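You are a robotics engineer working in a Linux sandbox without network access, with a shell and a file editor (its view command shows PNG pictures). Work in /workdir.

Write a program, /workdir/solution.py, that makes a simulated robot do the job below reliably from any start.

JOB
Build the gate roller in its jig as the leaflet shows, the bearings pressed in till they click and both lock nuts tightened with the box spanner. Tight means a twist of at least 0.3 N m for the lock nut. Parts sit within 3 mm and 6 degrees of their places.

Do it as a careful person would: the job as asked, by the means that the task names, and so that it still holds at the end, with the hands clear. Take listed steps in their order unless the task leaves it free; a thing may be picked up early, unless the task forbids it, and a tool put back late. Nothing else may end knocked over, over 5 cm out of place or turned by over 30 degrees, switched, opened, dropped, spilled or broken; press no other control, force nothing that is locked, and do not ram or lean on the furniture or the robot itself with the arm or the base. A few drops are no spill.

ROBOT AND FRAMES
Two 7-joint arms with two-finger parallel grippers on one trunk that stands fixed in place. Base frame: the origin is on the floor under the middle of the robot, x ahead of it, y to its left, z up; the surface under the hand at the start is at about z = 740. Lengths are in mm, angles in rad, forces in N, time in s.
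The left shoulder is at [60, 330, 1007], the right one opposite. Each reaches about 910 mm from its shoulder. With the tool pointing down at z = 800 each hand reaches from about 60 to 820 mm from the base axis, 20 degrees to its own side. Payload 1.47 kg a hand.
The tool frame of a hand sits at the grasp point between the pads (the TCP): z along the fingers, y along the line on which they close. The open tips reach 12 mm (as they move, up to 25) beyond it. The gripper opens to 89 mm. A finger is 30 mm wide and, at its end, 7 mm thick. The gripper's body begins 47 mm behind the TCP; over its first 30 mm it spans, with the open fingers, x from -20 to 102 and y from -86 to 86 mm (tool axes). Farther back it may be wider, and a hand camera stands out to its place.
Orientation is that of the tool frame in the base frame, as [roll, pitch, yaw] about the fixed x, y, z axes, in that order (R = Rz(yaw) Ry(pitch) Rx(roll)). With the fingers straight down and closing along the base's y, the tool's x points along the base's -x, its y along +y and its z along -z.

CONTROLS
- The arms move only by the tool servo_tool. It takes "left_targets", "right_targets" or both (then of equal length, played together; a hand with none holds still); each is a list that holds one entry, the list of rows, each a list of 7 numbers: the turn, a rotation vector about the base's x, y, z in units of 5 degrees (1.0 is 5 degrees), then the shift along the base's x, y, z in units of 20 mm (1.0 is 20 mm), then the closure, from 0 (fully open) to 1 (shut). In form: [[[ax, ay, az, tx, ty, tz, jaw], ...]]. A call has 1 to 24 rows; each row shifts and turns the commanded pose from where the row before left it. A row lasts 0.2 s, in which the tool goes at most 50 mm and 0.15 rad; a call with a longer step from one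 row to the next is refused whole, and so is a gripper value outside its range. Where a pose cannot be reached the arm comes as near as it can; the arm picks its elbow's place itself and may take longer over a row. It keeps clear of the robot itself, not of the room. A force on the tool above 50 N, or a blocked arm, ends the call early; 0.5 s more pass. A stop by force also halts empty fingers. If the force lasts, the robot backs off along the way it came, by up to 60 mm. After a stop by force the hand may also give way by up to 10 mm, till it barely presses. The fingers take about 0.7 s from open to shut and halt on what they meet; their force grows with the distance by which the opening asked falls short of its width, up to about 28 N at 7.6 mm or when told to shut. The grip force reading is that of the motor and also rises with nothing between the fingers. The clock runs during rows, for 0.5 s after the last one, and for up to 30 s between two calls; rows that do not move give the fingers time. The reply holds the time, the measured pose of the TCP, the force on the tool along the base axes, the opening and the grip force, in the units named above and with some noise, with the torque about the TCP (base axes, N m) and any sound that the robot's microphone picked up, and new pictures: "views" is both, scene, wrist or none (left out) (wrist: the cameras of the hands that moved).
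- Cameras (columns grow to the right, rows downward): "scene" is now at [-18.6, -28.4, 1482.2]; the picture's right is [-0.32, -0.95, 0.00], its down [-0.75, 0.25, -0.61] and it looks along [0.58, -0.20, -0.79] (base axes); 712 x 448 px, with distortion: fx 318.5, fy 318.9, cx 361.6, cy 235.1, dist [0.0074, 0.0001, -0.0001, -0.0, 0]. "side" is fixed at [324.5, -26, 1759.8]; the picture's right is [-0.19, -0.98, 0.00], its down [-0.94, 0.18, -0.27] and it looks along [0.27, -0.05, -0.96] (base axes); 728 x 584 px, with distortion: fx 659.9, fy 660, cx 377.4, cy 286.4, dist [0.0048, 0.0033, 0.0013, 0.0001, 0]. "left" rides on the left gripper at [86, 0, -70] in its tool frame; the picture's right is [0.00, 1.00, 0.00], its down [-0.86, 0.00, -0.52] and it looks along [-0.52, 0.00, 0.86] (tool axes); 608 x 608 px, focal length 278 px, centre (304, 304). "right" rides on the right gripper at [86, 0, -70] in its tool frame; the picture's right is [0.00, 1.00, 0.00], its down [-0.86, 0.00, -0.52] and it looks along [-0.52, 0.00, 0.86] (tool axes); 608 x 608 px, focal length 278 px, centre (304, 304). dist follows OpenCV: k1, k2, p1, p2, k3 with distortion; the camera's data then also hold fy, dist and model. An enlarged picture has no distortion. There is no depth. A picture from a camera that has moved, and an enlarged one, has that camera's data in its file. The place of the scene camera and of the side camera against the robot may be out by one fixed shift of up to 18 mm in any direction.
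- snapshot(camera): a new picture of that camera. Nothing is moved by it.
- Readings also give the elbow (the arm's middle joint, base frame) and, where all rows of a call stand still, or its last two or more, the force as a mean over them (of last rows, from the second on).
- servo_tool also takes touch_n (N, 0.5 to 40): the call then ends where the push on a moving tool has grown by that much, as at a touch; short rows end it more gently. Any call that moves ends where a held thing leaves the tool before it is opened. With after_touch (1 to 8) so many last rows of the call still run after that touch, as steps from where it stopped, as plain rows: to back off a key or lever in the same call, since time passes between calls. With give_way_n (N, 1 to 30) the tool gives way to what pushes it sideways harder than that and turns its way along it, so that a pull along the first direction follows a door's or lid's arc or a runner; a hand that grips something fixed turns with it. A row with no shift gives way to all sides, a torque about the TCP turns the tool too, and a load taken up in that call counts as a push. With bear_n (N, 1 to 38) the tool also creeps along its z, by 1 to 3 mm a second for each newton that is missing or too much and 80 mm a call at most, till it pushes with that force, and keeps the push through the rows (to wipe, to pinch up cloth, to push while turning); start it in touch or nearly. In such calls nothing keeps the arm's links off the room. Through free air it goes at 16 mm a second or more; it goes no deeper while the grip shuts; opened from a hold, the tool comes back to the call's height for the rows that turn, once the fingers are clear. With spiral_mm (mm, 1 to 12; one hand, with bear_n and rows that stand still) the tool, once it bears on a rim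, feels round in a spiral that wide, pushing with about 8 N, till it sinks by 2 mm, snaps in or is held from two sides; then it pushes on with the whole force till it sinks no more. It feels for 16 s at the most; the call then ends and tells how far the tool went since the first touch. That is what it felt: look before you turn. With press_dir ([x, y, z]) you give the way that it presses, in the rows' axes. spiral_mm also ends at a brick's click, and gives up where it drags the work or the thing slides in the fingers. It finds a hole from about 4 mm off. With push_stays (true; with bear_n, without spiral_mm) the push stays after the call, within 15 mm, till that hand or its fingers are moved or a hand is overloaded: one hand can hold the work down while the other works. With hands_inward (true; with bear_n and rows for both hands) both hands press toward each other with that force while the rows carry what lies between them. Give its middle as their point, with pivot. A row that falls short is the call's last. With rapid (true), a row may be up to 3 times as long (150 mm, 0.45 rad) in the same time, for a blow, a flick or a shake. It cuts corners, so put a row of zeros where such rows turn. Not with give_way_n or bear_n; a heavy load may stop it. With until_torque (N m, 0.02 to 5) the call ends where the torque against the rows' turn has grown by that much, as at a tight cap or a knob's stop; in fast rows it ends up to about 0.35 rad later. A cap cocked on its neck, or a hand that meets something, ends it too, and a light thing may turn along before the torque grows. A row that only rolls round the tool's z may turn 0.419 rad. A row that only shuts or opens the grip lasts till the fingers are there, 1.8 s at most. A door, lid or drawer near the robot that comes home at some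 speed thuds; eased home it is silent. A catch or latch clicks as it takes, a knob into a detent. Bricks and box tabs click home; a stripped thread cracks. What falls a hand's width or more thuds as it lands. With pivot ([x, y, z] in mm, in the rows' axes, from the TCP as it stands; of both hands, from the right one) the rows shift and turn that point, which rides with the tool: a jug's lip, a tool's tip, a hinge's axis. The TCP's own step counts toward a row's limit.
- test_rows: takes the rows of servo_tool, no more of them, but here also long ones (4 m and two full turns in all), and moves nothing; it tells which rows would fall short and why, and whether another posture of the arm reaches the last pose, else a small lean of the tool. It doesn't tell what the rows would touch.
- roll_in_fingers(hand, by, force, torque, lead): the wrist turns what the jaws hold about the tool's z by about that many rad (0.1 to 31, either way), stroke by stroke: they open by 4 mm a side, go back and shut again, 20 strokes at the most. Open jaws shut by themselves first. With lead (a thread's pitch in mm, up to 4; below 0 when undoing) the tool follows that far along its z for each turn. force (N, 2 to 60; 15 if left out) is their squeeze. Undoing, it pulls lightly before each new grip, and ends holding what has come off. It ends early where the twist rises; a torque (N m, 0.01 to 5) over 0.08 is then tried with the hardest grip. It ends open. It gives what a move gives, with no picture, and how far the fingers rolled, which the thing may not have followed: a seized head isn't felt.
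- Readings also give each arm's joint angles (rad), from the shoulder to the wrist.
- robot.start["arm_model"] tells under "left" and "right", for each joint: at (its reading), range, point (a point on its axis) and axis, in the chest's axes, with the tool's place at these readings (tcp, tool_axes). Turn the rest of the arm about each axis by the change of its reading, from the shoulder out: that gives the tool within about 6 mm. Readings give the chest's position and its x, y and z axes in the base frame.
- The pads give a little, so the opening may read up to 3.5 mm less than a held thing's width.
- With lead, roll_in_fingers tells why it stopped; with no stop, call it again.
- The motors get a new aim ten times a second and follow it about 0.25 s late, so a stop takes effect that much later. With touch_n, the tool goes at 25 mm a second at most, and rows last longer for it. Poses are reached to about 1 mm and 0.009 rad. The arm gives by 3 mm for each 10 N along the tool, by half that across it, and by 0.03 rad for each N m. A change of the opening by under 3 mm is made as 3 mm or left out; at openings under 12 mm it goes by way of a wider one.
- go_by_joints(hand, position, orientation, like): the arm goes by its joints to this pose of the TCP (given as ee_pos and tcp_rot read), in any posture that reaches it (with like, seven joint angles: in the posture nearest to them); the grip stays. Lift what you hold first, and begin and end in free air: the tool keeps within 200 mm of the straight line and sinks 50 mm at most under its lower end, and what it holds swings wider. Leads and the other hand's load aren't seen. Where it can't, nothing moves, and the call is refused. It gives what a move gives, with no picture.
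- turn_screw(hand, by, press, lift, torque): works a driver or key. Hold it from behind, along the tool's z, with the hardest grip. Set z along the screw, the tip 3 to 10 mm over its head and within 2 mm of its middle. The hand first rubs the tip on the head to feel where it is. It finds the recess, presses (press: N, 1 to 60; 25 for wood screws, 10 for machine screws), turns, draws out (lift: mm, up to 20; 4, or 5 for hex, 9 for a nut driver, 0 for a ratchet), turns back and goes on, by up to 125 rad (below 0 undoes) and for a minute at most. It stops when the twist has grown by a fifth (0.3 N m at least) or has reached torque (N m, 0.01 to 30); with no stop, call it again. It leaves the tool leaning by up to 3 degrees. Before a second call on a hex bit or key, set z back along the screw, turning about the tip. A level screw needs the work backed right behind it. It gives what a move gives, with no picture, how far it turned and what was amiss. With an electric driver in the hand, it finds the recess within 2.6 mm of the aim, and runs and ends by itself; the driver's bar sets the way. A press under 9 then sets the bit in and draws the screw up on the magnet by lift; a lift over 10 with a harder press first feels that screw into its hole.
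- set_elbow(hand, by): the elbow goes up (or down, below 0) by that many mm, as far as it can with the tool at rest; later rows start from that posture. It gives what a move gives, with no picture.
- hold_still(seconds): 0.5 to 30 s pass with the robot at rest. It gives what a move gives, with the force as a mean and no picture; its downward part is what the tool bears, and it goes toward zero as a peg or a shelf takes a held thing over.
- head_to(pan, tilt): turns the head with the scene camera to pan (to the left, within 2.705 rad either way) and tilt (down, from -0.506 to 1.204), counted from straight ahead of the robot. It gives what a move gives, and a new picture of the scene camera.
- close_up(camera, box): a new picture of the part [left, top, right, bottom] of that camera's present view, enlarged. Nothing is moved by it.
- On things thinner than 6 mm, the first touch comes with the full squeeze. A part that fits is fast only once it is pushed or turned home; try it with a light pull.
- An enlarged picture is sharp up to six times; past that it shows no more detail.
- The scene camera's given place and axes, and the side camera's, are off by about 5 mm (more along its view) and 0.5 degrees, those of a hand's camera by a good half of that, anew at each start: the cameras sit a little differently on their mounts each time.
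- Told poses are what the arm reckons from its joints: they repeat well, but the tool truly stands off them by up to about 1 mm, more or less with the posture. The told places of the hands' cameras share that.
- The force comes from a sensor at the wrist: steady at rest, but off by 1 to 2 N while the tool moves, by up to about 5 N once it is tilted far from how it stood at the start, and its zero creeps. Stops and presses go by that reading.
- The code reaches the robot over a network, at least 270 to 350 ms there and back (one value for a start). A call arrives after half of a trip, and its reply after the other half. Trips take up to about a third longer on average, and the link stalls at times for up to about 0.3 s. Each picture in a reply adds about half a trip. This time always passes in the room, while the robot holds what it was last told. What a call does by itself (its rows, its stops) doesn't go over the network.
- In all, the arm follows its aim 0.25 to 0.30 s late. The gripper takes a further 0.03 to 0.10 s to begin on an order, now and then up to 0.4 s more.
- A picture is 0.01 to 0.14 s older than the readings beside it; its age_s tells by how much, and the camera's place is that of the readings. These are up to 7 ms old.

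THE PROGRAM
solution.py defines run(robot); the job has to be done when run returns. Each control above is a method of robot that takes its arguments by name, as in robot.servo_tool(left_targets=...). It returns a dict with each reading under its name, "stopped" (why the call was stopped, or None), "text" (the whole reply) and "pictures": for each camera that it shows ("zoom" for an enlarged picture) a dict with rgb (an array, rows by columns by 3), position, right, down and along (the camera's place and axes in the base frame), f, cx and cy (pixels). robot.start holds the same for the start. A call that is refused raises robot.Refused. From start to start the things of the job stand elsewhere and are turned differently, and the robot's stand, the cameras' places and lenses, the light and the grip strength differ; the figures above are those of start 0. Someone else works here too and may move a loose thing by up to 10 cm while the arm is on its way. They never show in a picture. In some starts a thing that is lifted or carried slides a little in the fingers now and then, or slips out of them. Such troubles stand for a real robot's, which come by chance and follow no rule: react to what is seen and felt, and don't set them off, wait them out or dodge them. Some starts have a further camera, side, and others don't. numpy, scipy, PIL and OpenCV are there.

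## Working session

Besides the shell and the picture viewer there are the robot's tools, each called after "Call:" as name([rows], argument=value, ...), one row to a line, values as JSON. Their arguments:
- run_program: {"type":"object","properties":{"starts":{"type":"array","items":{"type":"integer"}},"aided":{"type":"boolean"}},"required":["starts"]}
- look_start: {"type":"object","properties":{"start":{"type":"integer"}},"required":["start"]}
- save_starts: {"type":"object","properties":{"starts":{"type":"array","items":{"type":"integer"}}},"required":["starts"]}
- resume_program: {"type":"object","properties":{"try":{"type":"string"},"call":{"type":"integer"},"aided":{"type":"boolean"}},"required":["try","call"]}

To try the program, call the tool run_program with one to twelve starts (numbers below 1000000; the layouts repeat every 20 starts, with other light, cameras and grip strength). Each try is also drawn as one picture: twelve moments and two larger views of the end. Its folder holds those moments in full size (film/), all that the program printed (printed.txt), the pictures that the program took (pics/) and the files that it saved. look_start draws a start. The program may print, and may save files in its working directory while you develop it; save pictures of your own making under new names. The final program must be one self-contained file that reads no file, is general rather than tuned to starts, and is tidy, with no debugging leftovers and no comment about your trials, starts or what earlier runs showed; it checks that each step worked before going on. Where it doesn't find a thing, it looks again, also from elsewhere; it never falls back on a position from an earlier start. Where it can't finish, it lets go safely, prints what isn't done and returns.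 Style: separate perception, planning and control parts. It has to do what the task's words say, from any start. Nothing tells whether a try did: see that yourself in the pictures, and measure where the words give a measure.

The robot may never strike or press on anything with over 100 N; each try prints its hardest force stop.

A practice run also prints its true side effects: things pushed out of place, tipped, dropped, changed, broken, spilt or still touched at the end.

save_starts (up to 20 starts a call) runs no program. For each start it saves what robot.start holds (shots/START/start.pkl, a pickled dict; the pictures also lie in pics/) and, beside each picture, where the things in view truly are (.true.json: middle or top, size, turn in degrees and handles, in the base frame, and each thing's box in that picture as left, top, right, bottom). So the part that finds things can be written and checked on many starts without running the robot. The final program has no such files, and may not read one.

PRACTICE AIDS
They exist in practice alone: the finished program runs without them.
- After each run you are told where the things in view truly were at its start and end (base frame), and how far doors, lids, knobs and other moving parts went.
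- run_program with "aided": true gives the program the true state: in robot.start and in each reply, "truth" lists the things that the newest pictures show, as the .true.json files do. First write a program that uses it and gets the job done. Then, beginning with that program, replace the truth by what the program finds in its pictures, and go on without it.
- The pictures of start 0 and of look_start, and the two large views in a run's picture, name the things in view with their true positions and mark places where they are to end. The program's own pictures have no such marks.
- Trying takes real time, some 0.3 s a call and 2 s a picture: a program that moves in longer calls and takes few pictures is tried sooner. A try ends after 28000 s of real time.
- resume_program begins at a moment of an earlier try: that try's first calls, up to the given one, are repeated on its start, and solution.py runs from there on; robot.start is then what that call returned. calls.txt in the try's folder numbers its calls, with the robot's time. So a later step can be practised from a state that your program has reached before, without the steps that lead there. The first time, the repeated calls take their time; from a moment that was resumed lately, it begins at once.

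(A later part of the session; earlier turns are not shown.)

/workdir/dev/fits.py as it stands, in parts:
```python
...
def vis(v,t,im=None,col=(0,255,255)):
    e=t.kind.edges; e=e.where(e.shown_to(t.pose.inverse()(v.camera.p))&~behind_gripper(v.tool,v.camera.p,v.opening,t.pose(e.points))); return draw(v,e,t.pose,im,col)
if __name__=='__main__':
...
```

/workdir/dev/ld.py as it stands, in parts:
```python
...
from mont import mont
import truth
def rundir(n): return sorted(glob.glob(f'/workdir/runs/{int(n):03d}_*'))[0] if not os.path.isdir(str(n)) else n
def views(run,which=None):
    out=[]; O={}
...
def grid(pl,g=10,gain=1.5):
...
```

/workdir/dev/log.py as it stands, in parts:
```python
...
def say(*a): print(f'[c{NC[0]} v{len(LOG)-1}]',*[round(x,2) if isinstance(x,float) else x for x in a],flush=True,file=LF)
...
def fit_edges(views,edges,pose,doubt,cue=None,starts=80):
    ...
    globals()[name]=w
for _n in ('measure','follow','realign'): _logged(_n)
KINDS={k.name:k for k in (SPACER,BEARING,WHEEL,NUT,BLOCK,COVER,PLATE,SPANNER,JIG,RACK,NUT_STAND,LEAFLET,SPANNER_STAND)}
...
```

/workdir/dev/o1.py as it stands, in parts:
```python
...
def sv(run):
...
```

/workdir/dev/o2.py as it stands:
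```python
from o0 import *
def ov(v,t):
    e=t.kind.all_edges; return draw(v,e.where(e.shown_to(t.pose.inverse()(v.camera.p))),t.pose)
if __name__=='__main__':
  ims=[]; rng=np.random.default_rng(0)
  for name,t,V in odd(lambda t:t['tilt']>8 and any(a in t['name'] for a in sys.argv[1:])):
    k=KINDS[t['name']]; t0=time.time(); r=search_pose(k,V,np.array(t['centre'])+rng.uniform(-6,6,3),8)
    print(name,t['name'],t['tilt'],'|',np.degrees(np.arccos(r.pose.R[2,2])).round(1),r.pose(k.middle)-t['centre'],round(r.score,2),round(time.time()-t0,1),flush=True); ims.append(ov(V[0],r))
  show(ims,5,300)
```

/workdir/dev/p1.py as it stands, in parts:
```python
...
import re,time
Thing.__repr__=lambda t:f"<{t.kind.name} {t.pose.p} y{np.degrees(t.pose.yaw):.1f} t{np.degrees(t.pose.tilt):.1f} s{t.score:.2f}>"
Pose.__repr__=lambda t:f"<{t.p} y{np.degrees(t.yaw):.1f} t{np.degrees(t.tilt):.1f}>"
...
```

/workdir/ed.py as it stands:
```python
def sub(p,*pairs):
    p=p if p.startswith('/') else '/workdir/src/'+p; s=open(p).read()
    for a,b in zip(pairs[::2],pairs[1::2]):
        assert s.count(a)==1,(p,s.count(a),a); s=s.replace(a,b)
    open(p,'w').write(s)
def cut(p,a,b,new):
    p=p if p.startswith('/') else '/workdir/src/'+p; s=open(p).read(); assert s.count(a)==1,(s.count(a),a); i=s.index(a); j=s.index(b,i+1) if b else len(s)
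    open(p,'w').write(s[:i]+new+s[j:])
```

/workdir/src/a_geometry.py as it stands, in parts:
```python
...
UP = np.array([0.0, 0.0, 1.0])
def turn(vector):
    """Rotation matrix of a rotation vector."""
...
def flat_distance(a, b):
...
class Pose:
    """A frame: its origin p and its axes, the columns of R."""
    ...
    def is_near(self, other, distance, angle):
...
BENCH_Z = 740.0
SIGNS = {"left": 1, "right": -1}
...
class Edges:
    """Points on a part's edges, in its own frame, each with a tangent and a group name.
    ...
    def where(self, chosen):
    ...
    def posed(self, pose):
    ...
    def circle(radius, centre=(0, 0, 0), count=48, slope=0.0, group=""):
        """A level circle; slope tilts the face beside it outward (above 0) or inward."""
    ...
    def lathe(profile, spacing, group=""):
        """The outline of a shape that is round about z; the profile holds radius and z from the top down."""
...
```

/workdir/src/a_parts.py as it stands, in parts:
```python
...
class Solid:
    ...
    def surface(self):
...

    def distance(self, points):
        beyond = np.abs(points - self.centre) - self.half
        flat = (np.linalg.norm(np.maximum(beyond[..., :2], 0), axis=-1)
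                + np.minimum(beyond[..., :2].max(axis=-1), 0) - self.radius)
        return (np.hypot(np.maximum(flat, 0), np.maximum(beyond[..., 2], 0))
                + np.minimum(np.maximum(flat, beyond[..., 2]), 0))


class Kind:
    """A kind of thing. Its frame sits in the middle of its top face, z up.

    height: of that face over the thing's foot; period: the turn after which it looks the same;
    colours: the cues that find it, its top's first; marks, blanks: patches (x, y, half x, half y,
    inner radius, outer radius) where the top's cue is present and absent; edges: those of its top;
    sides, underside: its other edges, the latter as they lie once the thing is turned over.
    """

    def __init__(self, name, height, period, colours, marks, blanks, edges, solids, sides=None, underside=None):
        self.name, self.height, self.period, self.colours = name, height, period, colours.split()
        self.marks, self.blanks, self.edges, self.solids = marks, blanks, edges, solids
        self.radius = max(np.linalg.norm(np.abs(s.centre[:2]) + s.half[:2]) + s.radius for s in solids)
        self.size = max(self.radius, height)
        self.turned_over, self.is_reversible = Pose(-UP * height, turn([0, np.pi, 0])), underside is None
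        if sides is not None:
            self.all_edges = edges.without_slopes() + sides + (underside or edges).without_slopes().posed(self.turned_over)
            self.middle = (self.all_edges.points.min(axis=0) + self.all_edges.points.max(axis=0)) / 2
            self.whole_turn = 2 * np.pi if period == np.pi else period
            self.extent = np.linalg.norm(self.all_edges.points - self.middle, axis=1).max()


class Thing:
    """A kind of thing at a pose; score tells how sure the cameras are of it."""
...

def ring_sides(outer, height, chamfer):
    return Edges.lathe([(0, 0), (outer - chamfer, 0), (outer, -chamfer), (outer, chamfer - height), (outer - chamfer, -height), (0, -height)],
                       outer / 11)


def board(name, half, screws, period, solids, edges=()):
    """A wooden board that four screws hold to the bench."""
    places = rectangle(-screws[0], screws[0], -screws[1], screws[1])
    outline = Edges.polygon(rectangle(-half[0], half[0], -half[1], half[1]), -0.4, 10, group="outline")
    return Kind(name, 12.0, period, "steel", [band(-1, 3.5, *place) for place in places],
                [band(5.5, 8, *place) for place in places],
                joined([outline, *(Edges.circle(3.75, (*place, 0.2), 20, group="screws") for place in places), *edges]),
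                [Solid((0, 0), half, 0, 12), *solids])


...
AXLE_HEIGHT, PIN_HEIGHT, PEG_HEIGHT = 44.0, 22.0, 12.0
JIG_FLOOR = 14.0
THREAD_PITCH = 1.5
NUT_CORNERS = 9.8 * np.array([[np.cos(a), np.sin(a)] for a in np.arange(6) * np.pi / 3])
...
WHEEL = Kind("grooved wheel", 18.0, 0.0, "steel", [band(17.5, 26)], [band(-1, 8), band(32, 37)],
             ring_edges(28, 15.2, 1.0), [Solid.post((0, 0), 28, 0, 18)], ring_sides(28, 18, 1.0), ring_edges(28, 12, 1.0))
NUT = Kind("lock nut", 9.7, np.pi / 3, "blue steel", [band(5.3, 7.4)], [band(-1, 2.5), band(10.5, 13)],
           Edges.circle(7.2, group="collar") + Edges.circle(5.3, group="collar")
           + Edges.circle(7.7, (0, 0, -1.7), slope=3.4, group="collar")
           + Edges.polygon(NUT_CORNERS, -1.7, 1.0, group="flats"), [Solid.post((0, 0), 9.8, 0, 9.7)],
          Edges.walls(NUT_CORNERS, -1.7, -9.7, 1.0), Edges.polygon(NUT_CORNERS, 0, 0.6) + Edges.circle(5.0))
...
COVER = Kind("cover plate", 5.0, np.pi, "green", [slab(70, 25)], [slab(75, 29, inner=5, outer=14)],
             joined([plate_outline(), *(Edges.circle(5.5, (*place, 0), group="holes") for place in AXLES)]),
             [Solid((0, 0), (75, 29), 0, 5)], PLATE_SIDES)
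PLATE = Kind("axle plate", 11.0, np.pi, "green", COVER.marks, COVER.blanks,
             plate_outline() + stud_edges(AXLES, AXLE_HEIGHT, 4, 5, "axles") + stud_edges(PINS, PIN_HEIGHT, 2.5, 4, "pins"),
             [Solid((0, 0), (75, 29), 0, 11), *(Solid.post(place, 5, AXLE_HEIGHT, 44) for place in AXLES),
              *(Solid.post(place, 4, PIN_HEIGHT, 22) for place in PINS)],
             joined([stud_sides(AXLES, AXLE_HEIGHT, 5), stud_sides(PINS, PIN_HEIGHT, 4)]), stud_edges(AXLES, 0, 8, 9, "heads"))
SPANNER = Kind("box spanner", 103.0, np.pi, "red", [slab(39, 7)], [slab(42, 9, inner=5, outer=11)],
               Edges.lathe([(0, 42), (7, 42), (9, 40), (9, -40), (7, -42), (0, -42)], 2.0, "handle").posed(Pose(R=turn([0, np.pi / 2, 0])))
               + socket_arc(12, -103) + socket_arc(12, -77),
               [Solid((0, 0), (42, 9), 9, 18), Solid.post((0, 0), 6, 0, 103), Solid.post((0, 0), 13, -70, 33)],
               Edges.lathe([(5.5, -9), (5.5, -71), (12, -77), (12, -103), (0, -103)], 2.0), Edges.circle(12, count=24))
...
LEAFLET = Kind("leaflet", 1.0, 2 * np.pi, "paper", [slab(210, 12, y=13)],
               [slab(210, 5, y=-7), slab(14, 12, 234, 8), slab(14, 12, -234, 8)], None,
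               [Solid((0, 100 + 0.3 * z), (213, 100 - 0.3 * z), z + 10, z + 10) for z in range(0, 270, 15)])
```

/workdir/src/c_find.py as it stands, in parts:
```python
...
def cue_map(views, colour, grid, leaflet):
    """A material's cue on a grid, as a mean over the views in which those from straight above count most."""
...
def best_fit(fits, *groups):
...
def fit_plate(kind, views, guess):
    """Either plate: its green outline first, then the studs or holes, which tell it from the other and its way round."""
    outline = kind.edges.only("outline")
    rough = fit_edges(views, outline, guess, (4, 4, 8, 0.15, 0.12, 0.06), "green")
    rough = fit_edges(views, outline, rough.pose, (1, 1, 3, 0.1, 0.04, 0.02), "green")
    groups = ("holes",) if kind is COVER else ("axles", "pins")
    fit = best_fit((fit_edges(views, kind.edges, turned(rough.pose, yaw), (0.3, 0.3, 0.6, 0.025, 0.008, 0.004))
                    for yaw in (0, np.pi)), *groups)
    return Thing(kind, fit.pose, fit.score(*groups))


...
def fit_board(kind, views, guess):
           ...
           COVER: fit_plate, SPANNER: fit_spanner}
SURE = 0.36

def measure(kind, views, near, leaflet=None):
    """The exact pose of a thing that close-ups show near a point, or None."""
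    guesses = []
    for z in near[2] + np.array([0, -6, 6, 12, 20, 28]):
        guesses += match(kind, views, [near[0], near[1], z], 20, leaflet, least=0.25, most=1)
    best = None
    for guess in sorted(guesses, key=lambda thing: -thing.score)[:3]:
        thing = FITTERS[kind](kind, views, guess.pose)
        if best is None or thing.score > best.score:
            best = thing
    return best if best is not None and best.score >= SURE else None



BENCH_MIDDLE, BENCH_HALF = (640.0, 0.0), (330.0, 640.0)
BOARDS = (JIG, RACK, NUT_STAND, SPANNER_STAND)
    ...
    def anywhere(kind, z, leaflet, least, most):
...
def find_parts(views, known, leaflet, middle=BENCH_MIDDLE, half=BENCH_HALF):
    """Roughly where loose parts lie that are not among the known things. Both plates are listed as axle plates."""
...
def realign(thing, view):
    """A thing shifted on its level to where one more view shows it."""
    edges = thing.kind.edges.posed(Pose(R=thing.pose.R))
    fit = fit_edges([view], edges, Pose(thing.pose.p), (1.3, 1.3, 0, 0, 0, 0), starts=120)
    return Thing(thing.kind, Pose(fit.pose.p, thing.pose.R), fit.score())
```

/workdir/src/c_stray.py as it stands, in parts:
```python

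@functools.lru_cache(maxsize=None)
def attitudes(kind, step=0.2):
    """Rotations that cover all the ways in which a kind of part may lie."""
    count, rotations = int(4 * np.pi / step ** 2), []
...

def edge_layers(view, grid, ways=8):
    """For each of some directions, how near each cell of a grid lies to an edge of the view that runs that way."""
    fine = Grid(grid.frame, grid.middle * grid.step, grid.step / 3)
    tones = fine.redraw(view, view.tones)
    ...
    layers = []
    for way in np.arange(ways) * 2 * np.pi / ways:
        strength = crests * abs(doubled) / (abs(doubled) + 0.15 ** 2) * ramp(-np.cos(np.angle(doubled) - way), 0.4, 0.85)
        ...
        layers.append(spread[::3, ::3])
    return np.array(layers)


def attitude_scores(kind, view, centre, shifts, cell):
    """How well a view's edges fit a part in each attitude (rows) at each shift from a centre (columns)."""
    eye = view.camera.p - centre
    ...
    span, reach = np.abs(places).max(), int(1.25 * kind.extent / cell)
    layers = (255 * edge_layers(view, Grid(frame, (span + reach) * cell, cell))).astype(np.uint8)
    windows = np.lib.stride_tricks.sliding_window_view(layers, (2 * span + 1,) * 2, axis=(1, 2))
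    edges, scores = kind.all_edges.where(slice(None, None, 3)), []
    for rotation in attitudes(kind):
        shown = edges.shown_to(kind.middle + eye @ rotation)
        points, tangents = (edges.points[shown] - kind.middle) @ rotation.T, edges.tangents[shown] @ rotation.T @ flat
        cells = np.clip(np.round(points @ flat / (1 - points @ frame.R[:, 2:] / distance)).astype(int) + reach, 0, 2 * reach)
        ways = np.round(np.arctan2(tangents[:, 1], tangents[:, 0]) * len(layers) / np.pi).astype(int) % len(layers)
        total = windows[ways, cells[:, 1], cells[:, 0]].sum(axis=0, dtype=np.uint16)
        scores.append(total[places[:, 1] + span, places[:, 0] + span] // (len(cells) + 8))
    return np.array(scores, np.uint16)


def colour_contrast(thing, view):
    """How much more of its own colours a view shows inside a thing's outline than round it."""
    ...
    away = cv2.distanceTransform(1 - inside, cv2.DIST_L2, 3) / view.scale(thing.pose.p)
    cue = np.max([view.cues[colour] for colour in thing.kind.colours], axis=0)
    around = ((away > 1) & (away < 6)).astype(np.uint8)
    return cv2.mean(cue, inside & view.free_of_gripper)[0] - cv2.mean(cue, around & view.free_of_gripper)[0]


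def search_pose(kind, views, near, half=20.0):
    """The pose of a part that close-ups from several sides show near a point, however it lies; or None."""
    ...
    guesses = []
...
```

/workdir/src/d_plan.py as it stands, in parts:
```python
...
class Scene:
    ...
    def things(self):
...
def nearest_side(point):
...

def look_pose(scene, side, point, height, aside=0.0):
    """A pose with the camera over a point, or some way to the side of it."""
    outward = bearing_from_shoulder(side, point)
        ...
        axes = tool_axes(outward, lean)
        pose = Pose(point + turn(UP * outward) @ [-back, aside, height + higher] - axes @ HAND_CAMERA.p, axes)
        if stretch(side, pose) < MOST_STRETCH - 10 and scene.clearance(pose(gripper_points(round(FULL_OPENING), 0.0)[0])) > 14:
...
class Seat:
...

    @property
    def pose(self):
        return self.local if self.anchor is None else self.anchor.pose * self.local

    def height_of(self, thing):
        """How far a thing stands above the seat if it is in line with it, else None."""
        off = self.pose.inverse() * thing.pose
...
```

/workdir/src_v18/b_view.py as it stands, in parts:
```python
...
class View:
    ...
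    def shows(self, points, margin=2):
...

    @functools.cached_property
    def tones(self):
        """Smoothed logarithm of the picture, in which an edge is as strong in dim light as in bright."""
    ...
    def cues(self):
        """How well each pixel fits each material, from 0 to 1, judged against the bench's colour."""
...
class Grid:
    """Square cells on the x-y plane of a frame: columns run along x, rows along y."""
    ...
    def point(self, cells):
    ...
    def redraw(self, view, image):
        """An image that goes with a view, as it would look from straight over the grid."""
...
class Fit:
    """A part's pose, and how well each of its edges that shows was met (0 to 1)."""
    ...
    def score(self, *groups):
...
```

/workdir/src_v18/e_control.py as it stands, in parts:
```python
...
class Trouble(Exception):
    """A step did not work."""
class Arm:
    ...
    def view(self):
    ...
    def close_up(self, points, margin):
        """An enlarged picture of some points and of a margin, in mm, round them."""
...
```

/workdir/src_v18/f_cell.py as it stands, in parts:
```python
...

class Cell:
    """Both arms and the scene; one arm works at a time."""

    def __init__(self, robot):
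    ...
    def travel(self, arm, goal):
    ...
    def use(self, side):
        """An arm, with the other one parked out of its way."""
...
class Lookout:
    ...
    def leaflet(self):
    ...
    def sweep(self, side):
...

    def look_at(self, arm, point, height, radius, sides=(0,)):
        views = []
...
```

```bash
cd /workdir && cat > /tmp/e.py <<'EOF'
import sys; sys.path.insert(0,'/workdir')
from ed import *
cut('a_parts.py','def ring_sides','def board(name','''def ring_sides(outer, height, chamfer, groove=0.0):
    """The outline of a ring, which may have a V-groove of some depth round its middle."""
    lip, spacing = groove - height / 2, min(outer / 11, 1.5)
    half = Edges.lathe([(0, 0), (outer - chamfer, 0), (outer, -chamfer), (outer, lip)], spacing)
    if groove:
        half += Edges.lathe([(outer, lip), (outer - groove, -height / 2)], 0.7) + Edges.circle(outer, (0, 0, lip), 90, slope=50)
    return half + half.posed(turned_over(height))


''')
sub('a_parts.py','ring_sides(28, 18, 1.0)','ring_sides(28, 18, 1.0, GROOVE)','Pose(-UP * height, turn([0, np.pi, 0]))','turned_over(height)',
'class Kind:','''def turned_over(height):
    return Pose(-UP * height, turn([0, np.pi, 0]))


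class Kind:''','JIG_FLOOR = 14.0','JIG_FLOOR = 14.0\nimport os; GROOVE=float(os.environ.get("G",6))')
sub('c_stray.py','''    layers = (255 * edge_layers(view, Grid(frame, (span + reach) * cell, cell))).astype(np.uint8)
    windows = np.lib.stride_tricks.sliding_window_view(layers, (2 * span + 1,) * 2, axis=(1, 2))
    edges, scores = kind.all_edges.where(slice(None, None, 3)), []
''','''    grid = Grid(frame, (span + reach) * cell, cell)
    layers = np.array([*edge_layers(view, grid), grid.redraw(view, view.cue_of(kind))])
    windows = np.lib.stride_tricks.sliding_window_view((100 * layers).astype(np.uint8), (2 * span + 1,) * 2, axis=(1, 2))
    edges, scores = kind.all_edges.where(slice(None, None, 3)), []
    body = np.random.default_rng(0).choice(np.vstack([0.7 * solid.surface() + 0.3 * solid.centre for solid in kind.solids]), 30)
''','''        points, tangents = (edges.points[shown] - kind.middle) @ rotation.T, edges.tangents[shown] @ rotation.T @ flat
''','''        points, tangents = (np.vstack([edges.points[shown], body]) - kind.middle) @ rotation.T, edges.tangents[shown] @ rotation.T @ flat
''','''        ways = np.round(np.arctan2(tangents[:, 1], tangents[:, 0]) * len(layers) / np.pi).astype(int) % len(layers)
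''','''        ways = np.full(len(points), EDGE_WAYS)
        ways[:len(tangents)] = np.round(np.arctan2(tangents[:, 1], tangents[:, 0]) * EDGE_WAYS / np.pi) % EDGE_WAYS
''','grid, ways=8):','grid):','np.arange(ways) * 2 * np.pi / ways','np.arange(EDGE_WAYS) * 2 * np.pi / EDGE_WAYS','return np.array(layers)\n','return layers\n',
'''
@functools.lru_cache(maxsize=None)
def attitudes''','''
EDGE_WAYS = 8


@functools.lru_cache(maxsize=None)
def attitudes''','''    cue = np.max([view.cues[colour] for colour in thing.kind.colours], axis=0)
    around = ((away > 1) & (away < 6)).astype(np.uint8)
''','''    cue, around = view.cue_of(thing.kind), ((away > 1) & (away < 6)).astype(np.uint8)
''',"How well a view's edges fit","How well a view's edges and colours fit")
sub('b_view.py','''    @functools.cached_property
    def free_of_gripper''','''    def cue_of(self, kind):
        return np.max([self.cues[colour] for colour in kind.colours], axis=0)

    @functools.cached_property
    def free_of_gripper''')
EOF
python3 /tmp/e.py; cd dev; for g in 5.5 6 6.5 7; do G=$g python3 o2.py wheel; done
```

```text
019_start101:6 grooved wheel 24 | 24.7 [-0.68  0.67  0.03] 0.67 1.7
019_start107:3 grooved wheel 90 | 90.2 [-0.73 -1.44 -0.09] 0.39 1.6
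019_start101:6 grooved wheel 24 | 24.5 [-0.68  0.67 -0.02] 0.7 1.8
019_start107:3 grooved wheel 90 | 90.2 [-0.73 -1.43 -0.06] 0.5 1.6
019_start101:6 grooved wheel 24 | 24.5 [-0.67  0.66 -0.  ] 0.68 1.8
019_start107:3 grooved wheel 90 | 90.5 [-0.4  -2.3  -1.56] 0.35 1.6
019_start101:6 grooved wheel 24 | 24.6 [-0.67  0.66  0.02] 0.65 1.8
019_start107:3 grooved wheel 90 | 92.0 [-0.46 -1.75  0.69] 0.38 1.6
```

```bash
cd /workdir && python3 - <<'EOF'
import sys; sys.path.insert(0,'/workdir')
from ed import *
if 'os.environ' in open('/workdir/src/a_parts.py').read():
    sub('a_parts.py','\nimport os; GROOVE=float(os.environ.get("G",6))','','1.0, GROOVE)','1.0, 6.0)')
import re,glob,collections,numpy as np
S=collections.defaultdict(list)
for f in glob.glob('runs/01[78]*/log.txt'):
    L=open(f).read().split('\n')
    for a,b in zip(L,L[1:]):
        m=re.search(r'inspect <.*?> <([a-z ]+) \[.* s(\S+)>',a)
        if m: S[m[1],'height' in b and 'None' not in b].append(float(m[2]))
for k in sorted(S): print(k,len(S[k]),np.percentile(S[k],[0,10,50,100]).round(2))
EOF
```

```text
('axle plate', False) 29 [0.64 0.71 0.76 0.83]
('axle plate', True) 15 [0.59 0.63 0.7  0.83]
('ball bearing', False) 38 [0.78 0.91 0.93 0.95]
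('ball bearing', True) 37 [0.79 0.83 0.85 0.89]
('box spanner', False) 30 [0.64 0.72 0.81 0.91]
('brass spacer', False) 59 [0.91 0.92 0.94 0.97]
('brass spacer', True) 55 [0.78 0.79 0.82 0.93]
('cover plate', False) 30 [0.51 0.55 0.58 0.67]
('cover plate', True) 12 [0.38 0.39 0.46 0.53]
('grooved wheel', False) 30 [0.83 0.85 0.87 0.9 ]
('grooved wheel', True) 30 [0.85 0.88 0.9  0.93]
('lock nut', False) 53 [0.37 0.78 0.87 0.95]
('lock nut', True) 49 [0.73 0.79 0.88 0.92]
('stem block', False) 14 [0.82 0.87 0.92 0.96]
('stem block', True) 12 [0.91 0.93 0.96 0.97]
```

```bash
cd /workdir && cat > /tmp/e.py <<'EOF'
import sys; sys.path.insert(0,'/workdir')
from ed import *
sub('c_find.py','return Thing(kind, fit.pose, fit.score(*groups))','return Thing(kind, fit.pose, 0.7 * fit.score(*groups) + 0.4 * fit.score("outline"))',
'SURE = 0.36','LEAST_SCORE, GOOD_SCORE = 0.36, 0.62','best.score >= SURE','best.score >= LEAST_SCORE',
'''    edges = thing.kind.edges.posed(Pose(R=thing.pose.R))
''','''    edges = (thing.kind.edges if thing.is_upright else thing.kind.all_edges).posed(Pose(R=thing.pose.R))
''')
sub('g_hands.py','< SURE','< LEAST_SCORE')
sub('a_parts.py','''    def distance(self, points):
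        local''','''    @property
    def is_upright(self):
        return self.pose.R[2, 2] > np.cos(0.5)

    def distance(self, points):
        local''')
sub('c_stray.py','in each attitude (rows) at each shift from a centre (columns).','at each shift from a centre, attitude by attitude.',
'edges, scores = kind.all_edges.where(slice(None, None, 3)), []','edges = kind.all_edges.where(slice(None, None, 3))',
'''        scores.append(total[places[:, 1] + span, places[:, 0] + span] // (len(cells) + 8))
    return np.array(scores, np.uint16)
''','''        yield (total / (len(cells) + 8)).take(slots)
''','''    grid = Grid(frame, (span + reach) * cell, cell)
''','''    grid, slots = Grid(frame, (span + reach) * cell, cell), (places + span) @ [1, 2 * span + 1]
''')
cut('c_stray.py','def search_pose(',None,'''def search_range(kind):
    """How far a part's middle may lie from the spot where its colour shows."""
    return 12 + 0.4 * kind.extent + np.linalg.norm(kind.solids[0].centre - kind.middle)


def search_pose(kind, views, near):
    """The pose of a part that close-ups from several sides show near a point, however it lies; or None."""
    cell, half, depth = kind.extent / 16, search_range(kind), max(20.0, 0.6 * kind.extent)
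    across, heights = np.arange(-half, half, cell), np.arange(max(-depth, BENCH_Z - near[2]), depth, 2 * cell)
    shifts = np.stack(np.meshgrid(across, across, heights), axis=-1).reshape(-1, 3)
    totals = map(sum, zip(*(attitude_scores(kind, view, near, shifts, cell) for view in views)))
    scores, places = zip(*((total.max(), near + shifts[total.argmax()]) for total in totals))
    guesses = []
    for i in np.argsort(scores)[:-400:-1]:
        guess = Pose(places[i], attitudes(kind)[i])
        if len(guesses) < 16 and not any(guess.is_near(other, 3 * cell, 0.3) for other in guesses):
            guesses.append(guess)
    edges, doubt = kind.all_edges.posed(Pose(-kind.middle)), (cell, cell, cell, 0.07, 0.07, 0.07 * (kind.period > 0))
    fits = sorted((fit_edges(views, edges, guess, doubt, starts=30) for guess in guesses), key=Fit.score)
    fit = best_fit(fit_edges(views, edges, each.pose, doubt) for each in fits[-3:])
    thing = Thing(kind, fit.pose * Pose(-kind.middle), fit.score())
    if kind.is_reversible and thing.pose.R[2, 2] < 0:
        thing.pose *= kind.turned_over
    contrast = np.mean([colour_contrast(thing, view) for view in views])
    say('search', thing, contrast)
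    return thing if thing.score > 0.4 and contrast > 0.12 and thing.score + contrast > 0.72 else None


def find_spots(kind, views, leaflet, middle, half):
    """Points where a kind's colours show in a patch larger than a screw's head; the largest first."""
    grids = [Grid(Pose([*middle, BENCH_Z + height]), half, 2.5) for height in (14, 36, 58, 80)]
    levels = np.array([cv2.GaussianBlur(np.max([cue_map(views, colour, grid, leaflet) for colour in kind.colours], axis=0),
                                        (0, 0), 7 / grid.step) for grid in grids])
    strength, spots = levels.max(axis=0), []
    while strength.max() > 0.18:
        cell = cv2.minMaxLoc(strength)[3]
        spots.append(grids[levels[:, cell[1], cell[0]].argmax()].point(cell))
        cv2.circle(strength, cell, int(1.3 * search_range(kind) / grids[0].step), 0, -1)
    return [spot for spot in spots if leaflet is None or leaflet.distance(spot) > 20]
''')
cut('f_cell.py','    def look_at(self',None,'''    def look_at(self, point, height, radius, offsets):
        """Close-ups of a point, each from some way back and to the side."""
        arm, views = self.cell.use(nearest_side(point)), []
        for offset in offsets:
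            pose = look_pose(self.scene, arm.side, point, height, offset)
            if pose is not None:
                self.cell.travel(arm, pose)
                views.append(arm.close_up(point, radius))
        return views

    def measure_board(self, kind, guess):
        self.scene.fixtures[kind] = fit_board(kind, self.look_at(guess.p, 215, kind.radius, TWO_SIDES), guess)
        say(self.scene.fixtures[kind])
        return self.scene.fixtures[kind]

    def look_from_above(self, guess):
        kinds, near = (PLATE, COVER) if guess.kind in (PLATE, COVER) else (guess.kind,), guess.pose.p
        views = self.look_at(near, 200 if PLATE in kinds else 165, min(guess.kind.radius, 75) + 16,
                             TWO_SIDES if guess.kind in (PLATE, COVER, NUT, SPANNER) else ONE_SIDE)
        return max(filter(None, (measure(kind, views, near, self.leaflet) for kind in kinds)), key=lambda t: t.score, default=None)

    def look_all_round(self, kind, near):
        views = self.look_at(near, 160 + kind.extent, search_range(kind) + kind.extent + 4, THREE_SIDES)
        return search_pose(kind, views, near) if len(views) > 1 else None

    def admit(self, thing):
        """Enters a freshly measured thing into the scene, unless it is a part that is built in already."""
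        if thing is None or any(other.kind is thing.kind and other.pose.is_near(thing.pose, 7, np.pi) for other in self.scene.built):
            return None
        self.scene.loose = [thing, *(other for other in self.scene.loose
                                     if other.kind is not thing.kind or flat_distance(other.pose.p, thing.pose.p) > 10)]
        return thing

    def inspect(self, guess):
        """Takes a close look at a loose thing. What it shows takes the guess's place in the scene."""
        if guess not in self.scene.loose:
            return None
        is_plate = guess.kind in (PLATE, COVER)
        thing = self.look_from_above(guess) if guess.is_upright or is_plate else guess
        if thing is not None and not is_plate and (thing.score < GOOD_SCORE or not thing.is_upright):
            thing = self.look_all_round(thing.kind, thing.pose(thing.kind.middle))
        say('inspect', guess, thing)
        self.scene.loose.remove(guess)
        return self.admit(thing)

    def search(self, kind, views, middle, half):
        """Goes through what wide views show that may be a part of a kind, upright things first."""
        known = self.scene.things()
        new = find_parts(views, known, self.leaflet, middle, half)
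        say('new', new)
        self.scene.loose += new
        for thing in map(self.inspect, [guess for guess in new if guess.kind.marks is kind.marks]):
            if thing is not None and thing.kind is kind:
                return thing

        def is_part_of(things, spot):
            column = spot + np.outer(np.arange(-30, 31, 6), UP)
            return any(thing.distance(column).min() < 5 for thing in things
                       if thing.kind not in BOARDS and set(thing.kind.colours) & set(kind.colours))

        spots = [spot for spot in find_spots(kind, views, self.leaflet, middle, half) if not is_part_of(known, spot)]
        say('spots', spots)
        for spot in sorted(spots, key=lambda spot: is_part_of([guess for guess in new if guess.score > 0.75], spot))[:4]:
            thing = self.admit(self.look_all_round(kind, spot))
            if thing is not None:
                self.scene.loose = [other for other in self.scene.loose if other not in new or thing.distance(other.pose.p) > 15]
                return thing
        return None

    def search_round(self, kind, point):
        views = self.look_at(np.array([*point[:2], BENCH_Z]), 260, 200, ((0, -80), (90, 0), (0, 80)))
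        return self.search(kind, views, point[:2], (190, 190))

    def search_everywhere(self, kind):
        views = [view for side in SIGNS for view in self.sweep(side)]
        self.scene.loose = []
        return self.search(kind, views, BENCH_MIDDLE, BENCH_HALF)

    def locate(self, kind):
        """A loose part of a kind, freshly measured: where it was, else round about there, else anywhere."""
        for guess in sorted((thing for thing in self.scene.loose if thing.kind.marks is kind.marks), key=lambda t: t.kind is not kind):
            thing = self.inspect(guess) or self.search_round(kind, guess.pose.p)
            if thing is not None and thing.kind is kind:
                return thing
        thing = self.search_everywhere(kind)
        if thing is None:
            raise Trouble(f"no {kind.name} is to be found")
        return thing
''')
sub('f_cell.py','''

class Cell:''','''ONE_SIDE, TWO_SIDES, THREE_SIDES = ((0, 0),), ((0, -50), (0, 50)), ((0, -65), (75, 0), (0, 65))


class Cell:''')
sub('d_plan.py','height, aside=0.0):','height, offset):','or some way to the side of it.','or off it by some way back and to the side.','[-back, aside, height + higher]','[-back - offset[0], offset[1], height + higher]')
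sub('/workdir/dev/log.py',"'follow','realign')","'follow','realign','search_pose')","t{np.degrees(t.pose.tilt):.1f} s","t{np.degrees(np.arccos(np.clip(t.pose.R[2,2],-1,1))):.1f} s")
sub('/workdir/dev/ld.py',"import truth\n","import truth\ndef say(*a): pass\n")
sub('/workdir/dev/fits.py',"e=t.kind.edges;","e=t.kind.edges if t.is_upright else t.kind.all_edges;")
EOF
python3 /tmp/e.py; cat > dev/rg.py <<'EOF'
from p1 import *
def arg(x,V):
    if isinstance(x,list): return [arg(y,V) for y in x]
    if isinstance(x,tuple) and isinstance(x[0],str):
        return V[x[1]] if x[0]=='V' else KINDS[x[1]] if x[0]=='K' else Pose(x[1],x[2]) if x[0]=='P' else Thing(KINDS[x[1]],Pose(x[2],x[3]),x[4])
    return x
def vs(x): return [n for y in x for n in vs(y)] if isinstance(x,list) else [x[1]] if isinstance(x,tuple) and isinstance(x[0],str) and x[0]=='V' else []
def calls(pat,ok):
    for run in sorted(glob.glob(f'/workdir/runs/{pat}')):
        F=[f for f in fits(run) if ok(f)]; V=views(run,{n for f in F for n in vs(f[1])})
        for name,a,k,r in F: yield run,name,arg(a,V),r and arg(r,V)
if __name__=='__main__':
    import collections; S=collections.defaultdict(list)
    for run,name,a,r in calls(sys.argv[1],lambda f:f[3] and any(k in f[3][1] for k in sys.argv[2:])):
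        n=globals()[name](*a); S[name,r.kind.name].append((r.score,n.score if n else 0,np.linalg.norm(n.pose.p-r.pose.p) if n else 99))
    for k,v in S.items(): v=np.array(v); print(k,len(v),'old',np.percentile(v[:,0],[0,50]),'new',np.percentile(v[:,1],[0,10,50]),'moved',np.percentile(v[:,2],[50,100]))
EOF
cat > dev/o4.py <<'EOF'
from o1 import *
for s in (107,9,101):
    V,V0,F,T=sv(f'/workdir/runs/019_start{s}')
    for t in T.values():
        k=KINDS[t['name']]
        if t['tilt']>8 and k not in (PLATE,COVER):
            t0=time.time(); S=find_spots(k,V,F[LEAFLET],BENCH_MIDDLE,BENCH_HALF); i=np.argmin([flat_distance(p,t['centre']) for p in S])
            print(s,k.name,t['tilt'],i,len(S),S[i]-t['centre'],round(search_range(k)),'clutter',[p.astype(int).tolist() for p in S if min(flat_distance(p,o['centre'])-max(o['size'])/2 for o in T.values())>8],round(time.time()-t0,1))
EOF
cd dev; export OMP_NUM_THREADS=1 OPENBLAS_NUM_THREADS=1; python3 o4.py > /tmp/a & python3 rg.py '01[78]_start20[3-8]' spanner cover; wait; cat /tmp/a | cut -c1-250
```

```text
('measure', 'cover plate') 23 old [0.39 0.59] new [0.55 0.6  0.66] moved [0.01 0.19]
('follow', 'cover plate') 11 old [0.55 0.64] new [0.55 0.59 0.63] moved [0.01 0.45]
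('measure', 'box spanner') 18 old [0.72 0.84] new [0.76 0.78 0.83] moved [0.05 0.17]
('follow', 'box spanner') 44 old [0.54 0.7 ] new [0.49 0.57 0.64] moved [0.03 2.12]
('realign', 'cover plate') 3 old [0.56 0.6 ] new [0.56 0.57 0.6 ] moved [0. 0.]
('realign', 'box spanner') 5 old [0.42 0.53] new [0.42 0.44 0.52] moved [0.03 0.15]
107 stem block 90 0 32 [-14.5  11.5  -1. ] 45 clutter [[970, 640, 776], [925, 597, 820], [360, 625, 798], [622, 620, 820], [452, 640, 798], [822, 640, 776], [497, 602, 820], [567, 637, 798], [412, 597, 820], [685, 622, 820], [310, 595, 820], [867, 60
107 grooved wheel 90 29 82 [-1.   2.5  8. ] 24 clutter [[970, 640, 776], [942, 615, 798], [900, 640, 798], [920, 595, 820], [360, 625, 798], [380, 602, 820], [332, 640, 776], [397, 640, 776], [622, 620, 820], [452, 640, 798], [457, 605, 820], [485, 6
107 brass spacer 15 0 29 [-2.   1.5  3. ] 17 clutter [[970, -337, 776], [950, -342, 798], [930, -347, 820], [910, -350, 820], [892, -337, 798], [537, 317, 820], [640, 40, 820], [577, 42, 820], [872, -342, 820], [545, 297, 776], [517, 255, 820], [612,
107 lock nut 90 112 168 [ 0. -1.  5.] 16 clutter [[467, 640, 776], [907, 640, 776], [475, 617, 798], [970, 640, 776], [482, 597, 820], [895, 620, 798], [882, 602, 820], [942, 615, 798], [950, 635, 776], [925, 597, 820], [455, 622, 798], [462, 600, 82
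107 lock nut 90 106 168 [-1.5 -4.   5. ] 16 clutter [[467, 640, 776], [907, 640, 776], [475, 617, 798], [970, 640, 776], [482, 597, 820], [895, 620, 798], [882, 602, 820], [942, 615, 798], [950, 635, 776], [925, 597, 820], [455, 622, 798], [462, 600,
107 box spanner 73 0 2 [-53.   3. -14.] 87 clutter [] 0.2
9 brass spacer 90 3 35 [0. 0. 4.] 17 clutter [[970, -270, 754], [952, -280, 776], [970, -292, 776], [932, -282, 776], [905, -272, 776], [950, -300, 798], [915, -300, 820], [932, -310, 820], [487, 297, 820], [880, -295, 820], [477, 280, 798], [860, -2
9 brass spacer 90 6 35 [-0.5 -1.   4. ] 17 clutter [[970, -270, 754], [952, -280, 776], [970, -292, 776], [932, -282, 776], [905, -272, 776], [950, -300, 798], [915, -300, 820], [932, -310, 820], [487, 297, 820], [880, -295, 820], [477, 280, 798], [8
9 lock nut 180 56 161 [-0.5  1.  10. ] 16 clutter [[477, 637, 820], [595, 640, 820], [457, 640, 820], [387, 640, 820], [630, 640, 820], [417, 640, 820], [437, 637, 820], [652, 640, 820], [375, -640, 820], [395, -637, 820], [367, 637, 820], [427, -640
9 box spanner 73 0 3 [-9.5 46.   8. ] 87 clutter [] 0.2
101 grooved wheel 24 12 107 [15.   5.5 17. ] 24 clutter [[970, -592, 776], [940, -577, 798], [915, -560, 820], [370, -625, 798], [327, -640, 776], [390, -602, 820], [912, -640, 798], [827, -640, 798], [970, -640, 776], [347, -605, 820], [940, -627, 7
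```

```bash
cd /workdir && cat > /tmp/e.py <<'EOF'
import sys; sys.path.insert(0,'/workdir')
from ed import *
cut('c_stray.py','def find_spots(',None,'''def find_spots(kind, views, leaflet, middle, half):
    """Points where a kind's colours show in a patch of about a part's size; the clearest first."""
    def patches(grid):
        cue = np.max([cue_map(views, colour, grid, leaflet) for colour in kind.colours], axis=0)
        return cv2.GaussianBlur(cue, (0, 0), 7 / grid.step) * (cv2.GaussianBlur(cue, (0, 0), 55 / grid.step) < 0.22)

    grids = [Grid(Pose([*middle, BENCH_Z + height]), np.add(half, 100), 2.5) for height in (14, 45)]
    levels = np.array([patches(grid) for grid in grids])
    strength, spots = levels.max(axis=0), []
    strength *= strength == cv2.dilate(strength, np.ones((3, 3)))
    while strength.max() > 0.18:
        cell = cv2.minMaxLoc(strength)[3]
        spots.append(grids[levels[:, cell[1], cell[0]].argmax()].point(cell))
        cv2.circle(strength, cell, int(1.3 * search_range(kind) / grids[0].step), 0, -1)
    return [spot for spot in spots if np.all(np.abs(spot[:2] - middle) < half) and (leaflet is None or leaflet.distance(spot) > 20)]


def accounts_for(things, kind, spot):
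    """Whether one of some things may be what shows a kind's colours at a spot."""
    column = spot + np.outer(np.arange(-30, 31, 6), UP)
    return any(thing.distance(column).min() < 8 for thing in things if thing.kind not in BOARDS and set(thing.kind.colours) & set(kind.colours))
''')
sub('c_stray.py','max(20.0, 0.6','max(28.0, 0.6')
cut('f_cell.py','''
        def is_part_of(things, spot):''','''            thing = self.admit(self.look_all''','''        spots = [spot for spot in find_spots(kind, views, self.leaflet, middle, half) if not accounts_for(known, kind, spot)]
        say('spots', spots)
        for spot in sorted(spots, key=lambda spot: accounts_for([guess for guess in new if guess.score > 0.75], kind, spot))[:5]:
''')
EOF
python3 /tmp/e.py; cat > dev/o4.py <<'EOF'
from o1 import *
for s in (107,9,101):
    V,V0,F,T=sv(f'/workdir/runs/019_start{s}'); new=find_parts(V,list(F.values()),F[LEAFLET]); print(s,F[LEAFLET].pose)
    for t in T.values():
        k=KINDS[t['name']]
        if t['tilt']>8 and k not in (PLATE,COVER):
            S=[p for p in find_spots(k,V,F[LEAFLET],BENCH_MIDDLE,BENCH_HALF) if not accounts_for([g for g in new if g.score>.75],k,p)]
            def what(p):
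                o=min(T.values(),key=lambda o:flat_distance(p,o['centre'])-max(o['size'])/2*(.3 if 'plate' in o['name'] else 1)); d=flat_distance(p,o['centre'])
                return f"*{d:.0f}*" if o is t else o['name'].split()[1][:4] if d-max(o['size'])/2<12 else p.astype(int).tolist()
            print(' ',k.name,t['tilt'],*map(what,S[:12]))
EOF
cd dev; python3 o4.py | cut -c1-220
```

```text
107 <[ 829. -102.  741.] y-90.1 t0.0>
  stem block 90 whee whee span span nut nut [672, 612, 785]
  grooved wheel 90 [955, 627, 785] *4* whee span whee [692, 622, 785] span nut nut [665, 610, 785]
  brass spacer 15 spac *2* [962, -340, 785] [612, -137, 754] plat [557, 272, 785]
  lock nut 90 [905, 630, 785] [955, 627, 785] [820, 632, 785] whee whee span whee whee [712, 625, 785] span nut *1*
  lock nut 90 [905, 630, 785] [955, 627, 785] [820, 632, 785] whee whee span whee whee [712, 625, 785] span *4* nut
  box spanner 73 *53*
9 <[835. -39. 741.] y-88.4 t0.0>
  brass spacer 90 [967, -270, 754] [945, -282, 785] *0* spac *26* plat bear [635, 55, 785] [557, -90, 754] plat
  brass spacer 90 [967, -270, 754] [945, -282, 785] spac *1* [477, 277, 785] plat bear [635, 55, 785] [557, -90, 754] plat
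  lock nut 180 span *1* [907, 197, 785] nut plat bear plat
  box spanner 73 *44* bear
101 <[823.  75. 741.] y-91.9 t0.0>
  grooved wheel 24 [957, -580, 785] bear nut [327, -527, 785] nut
```

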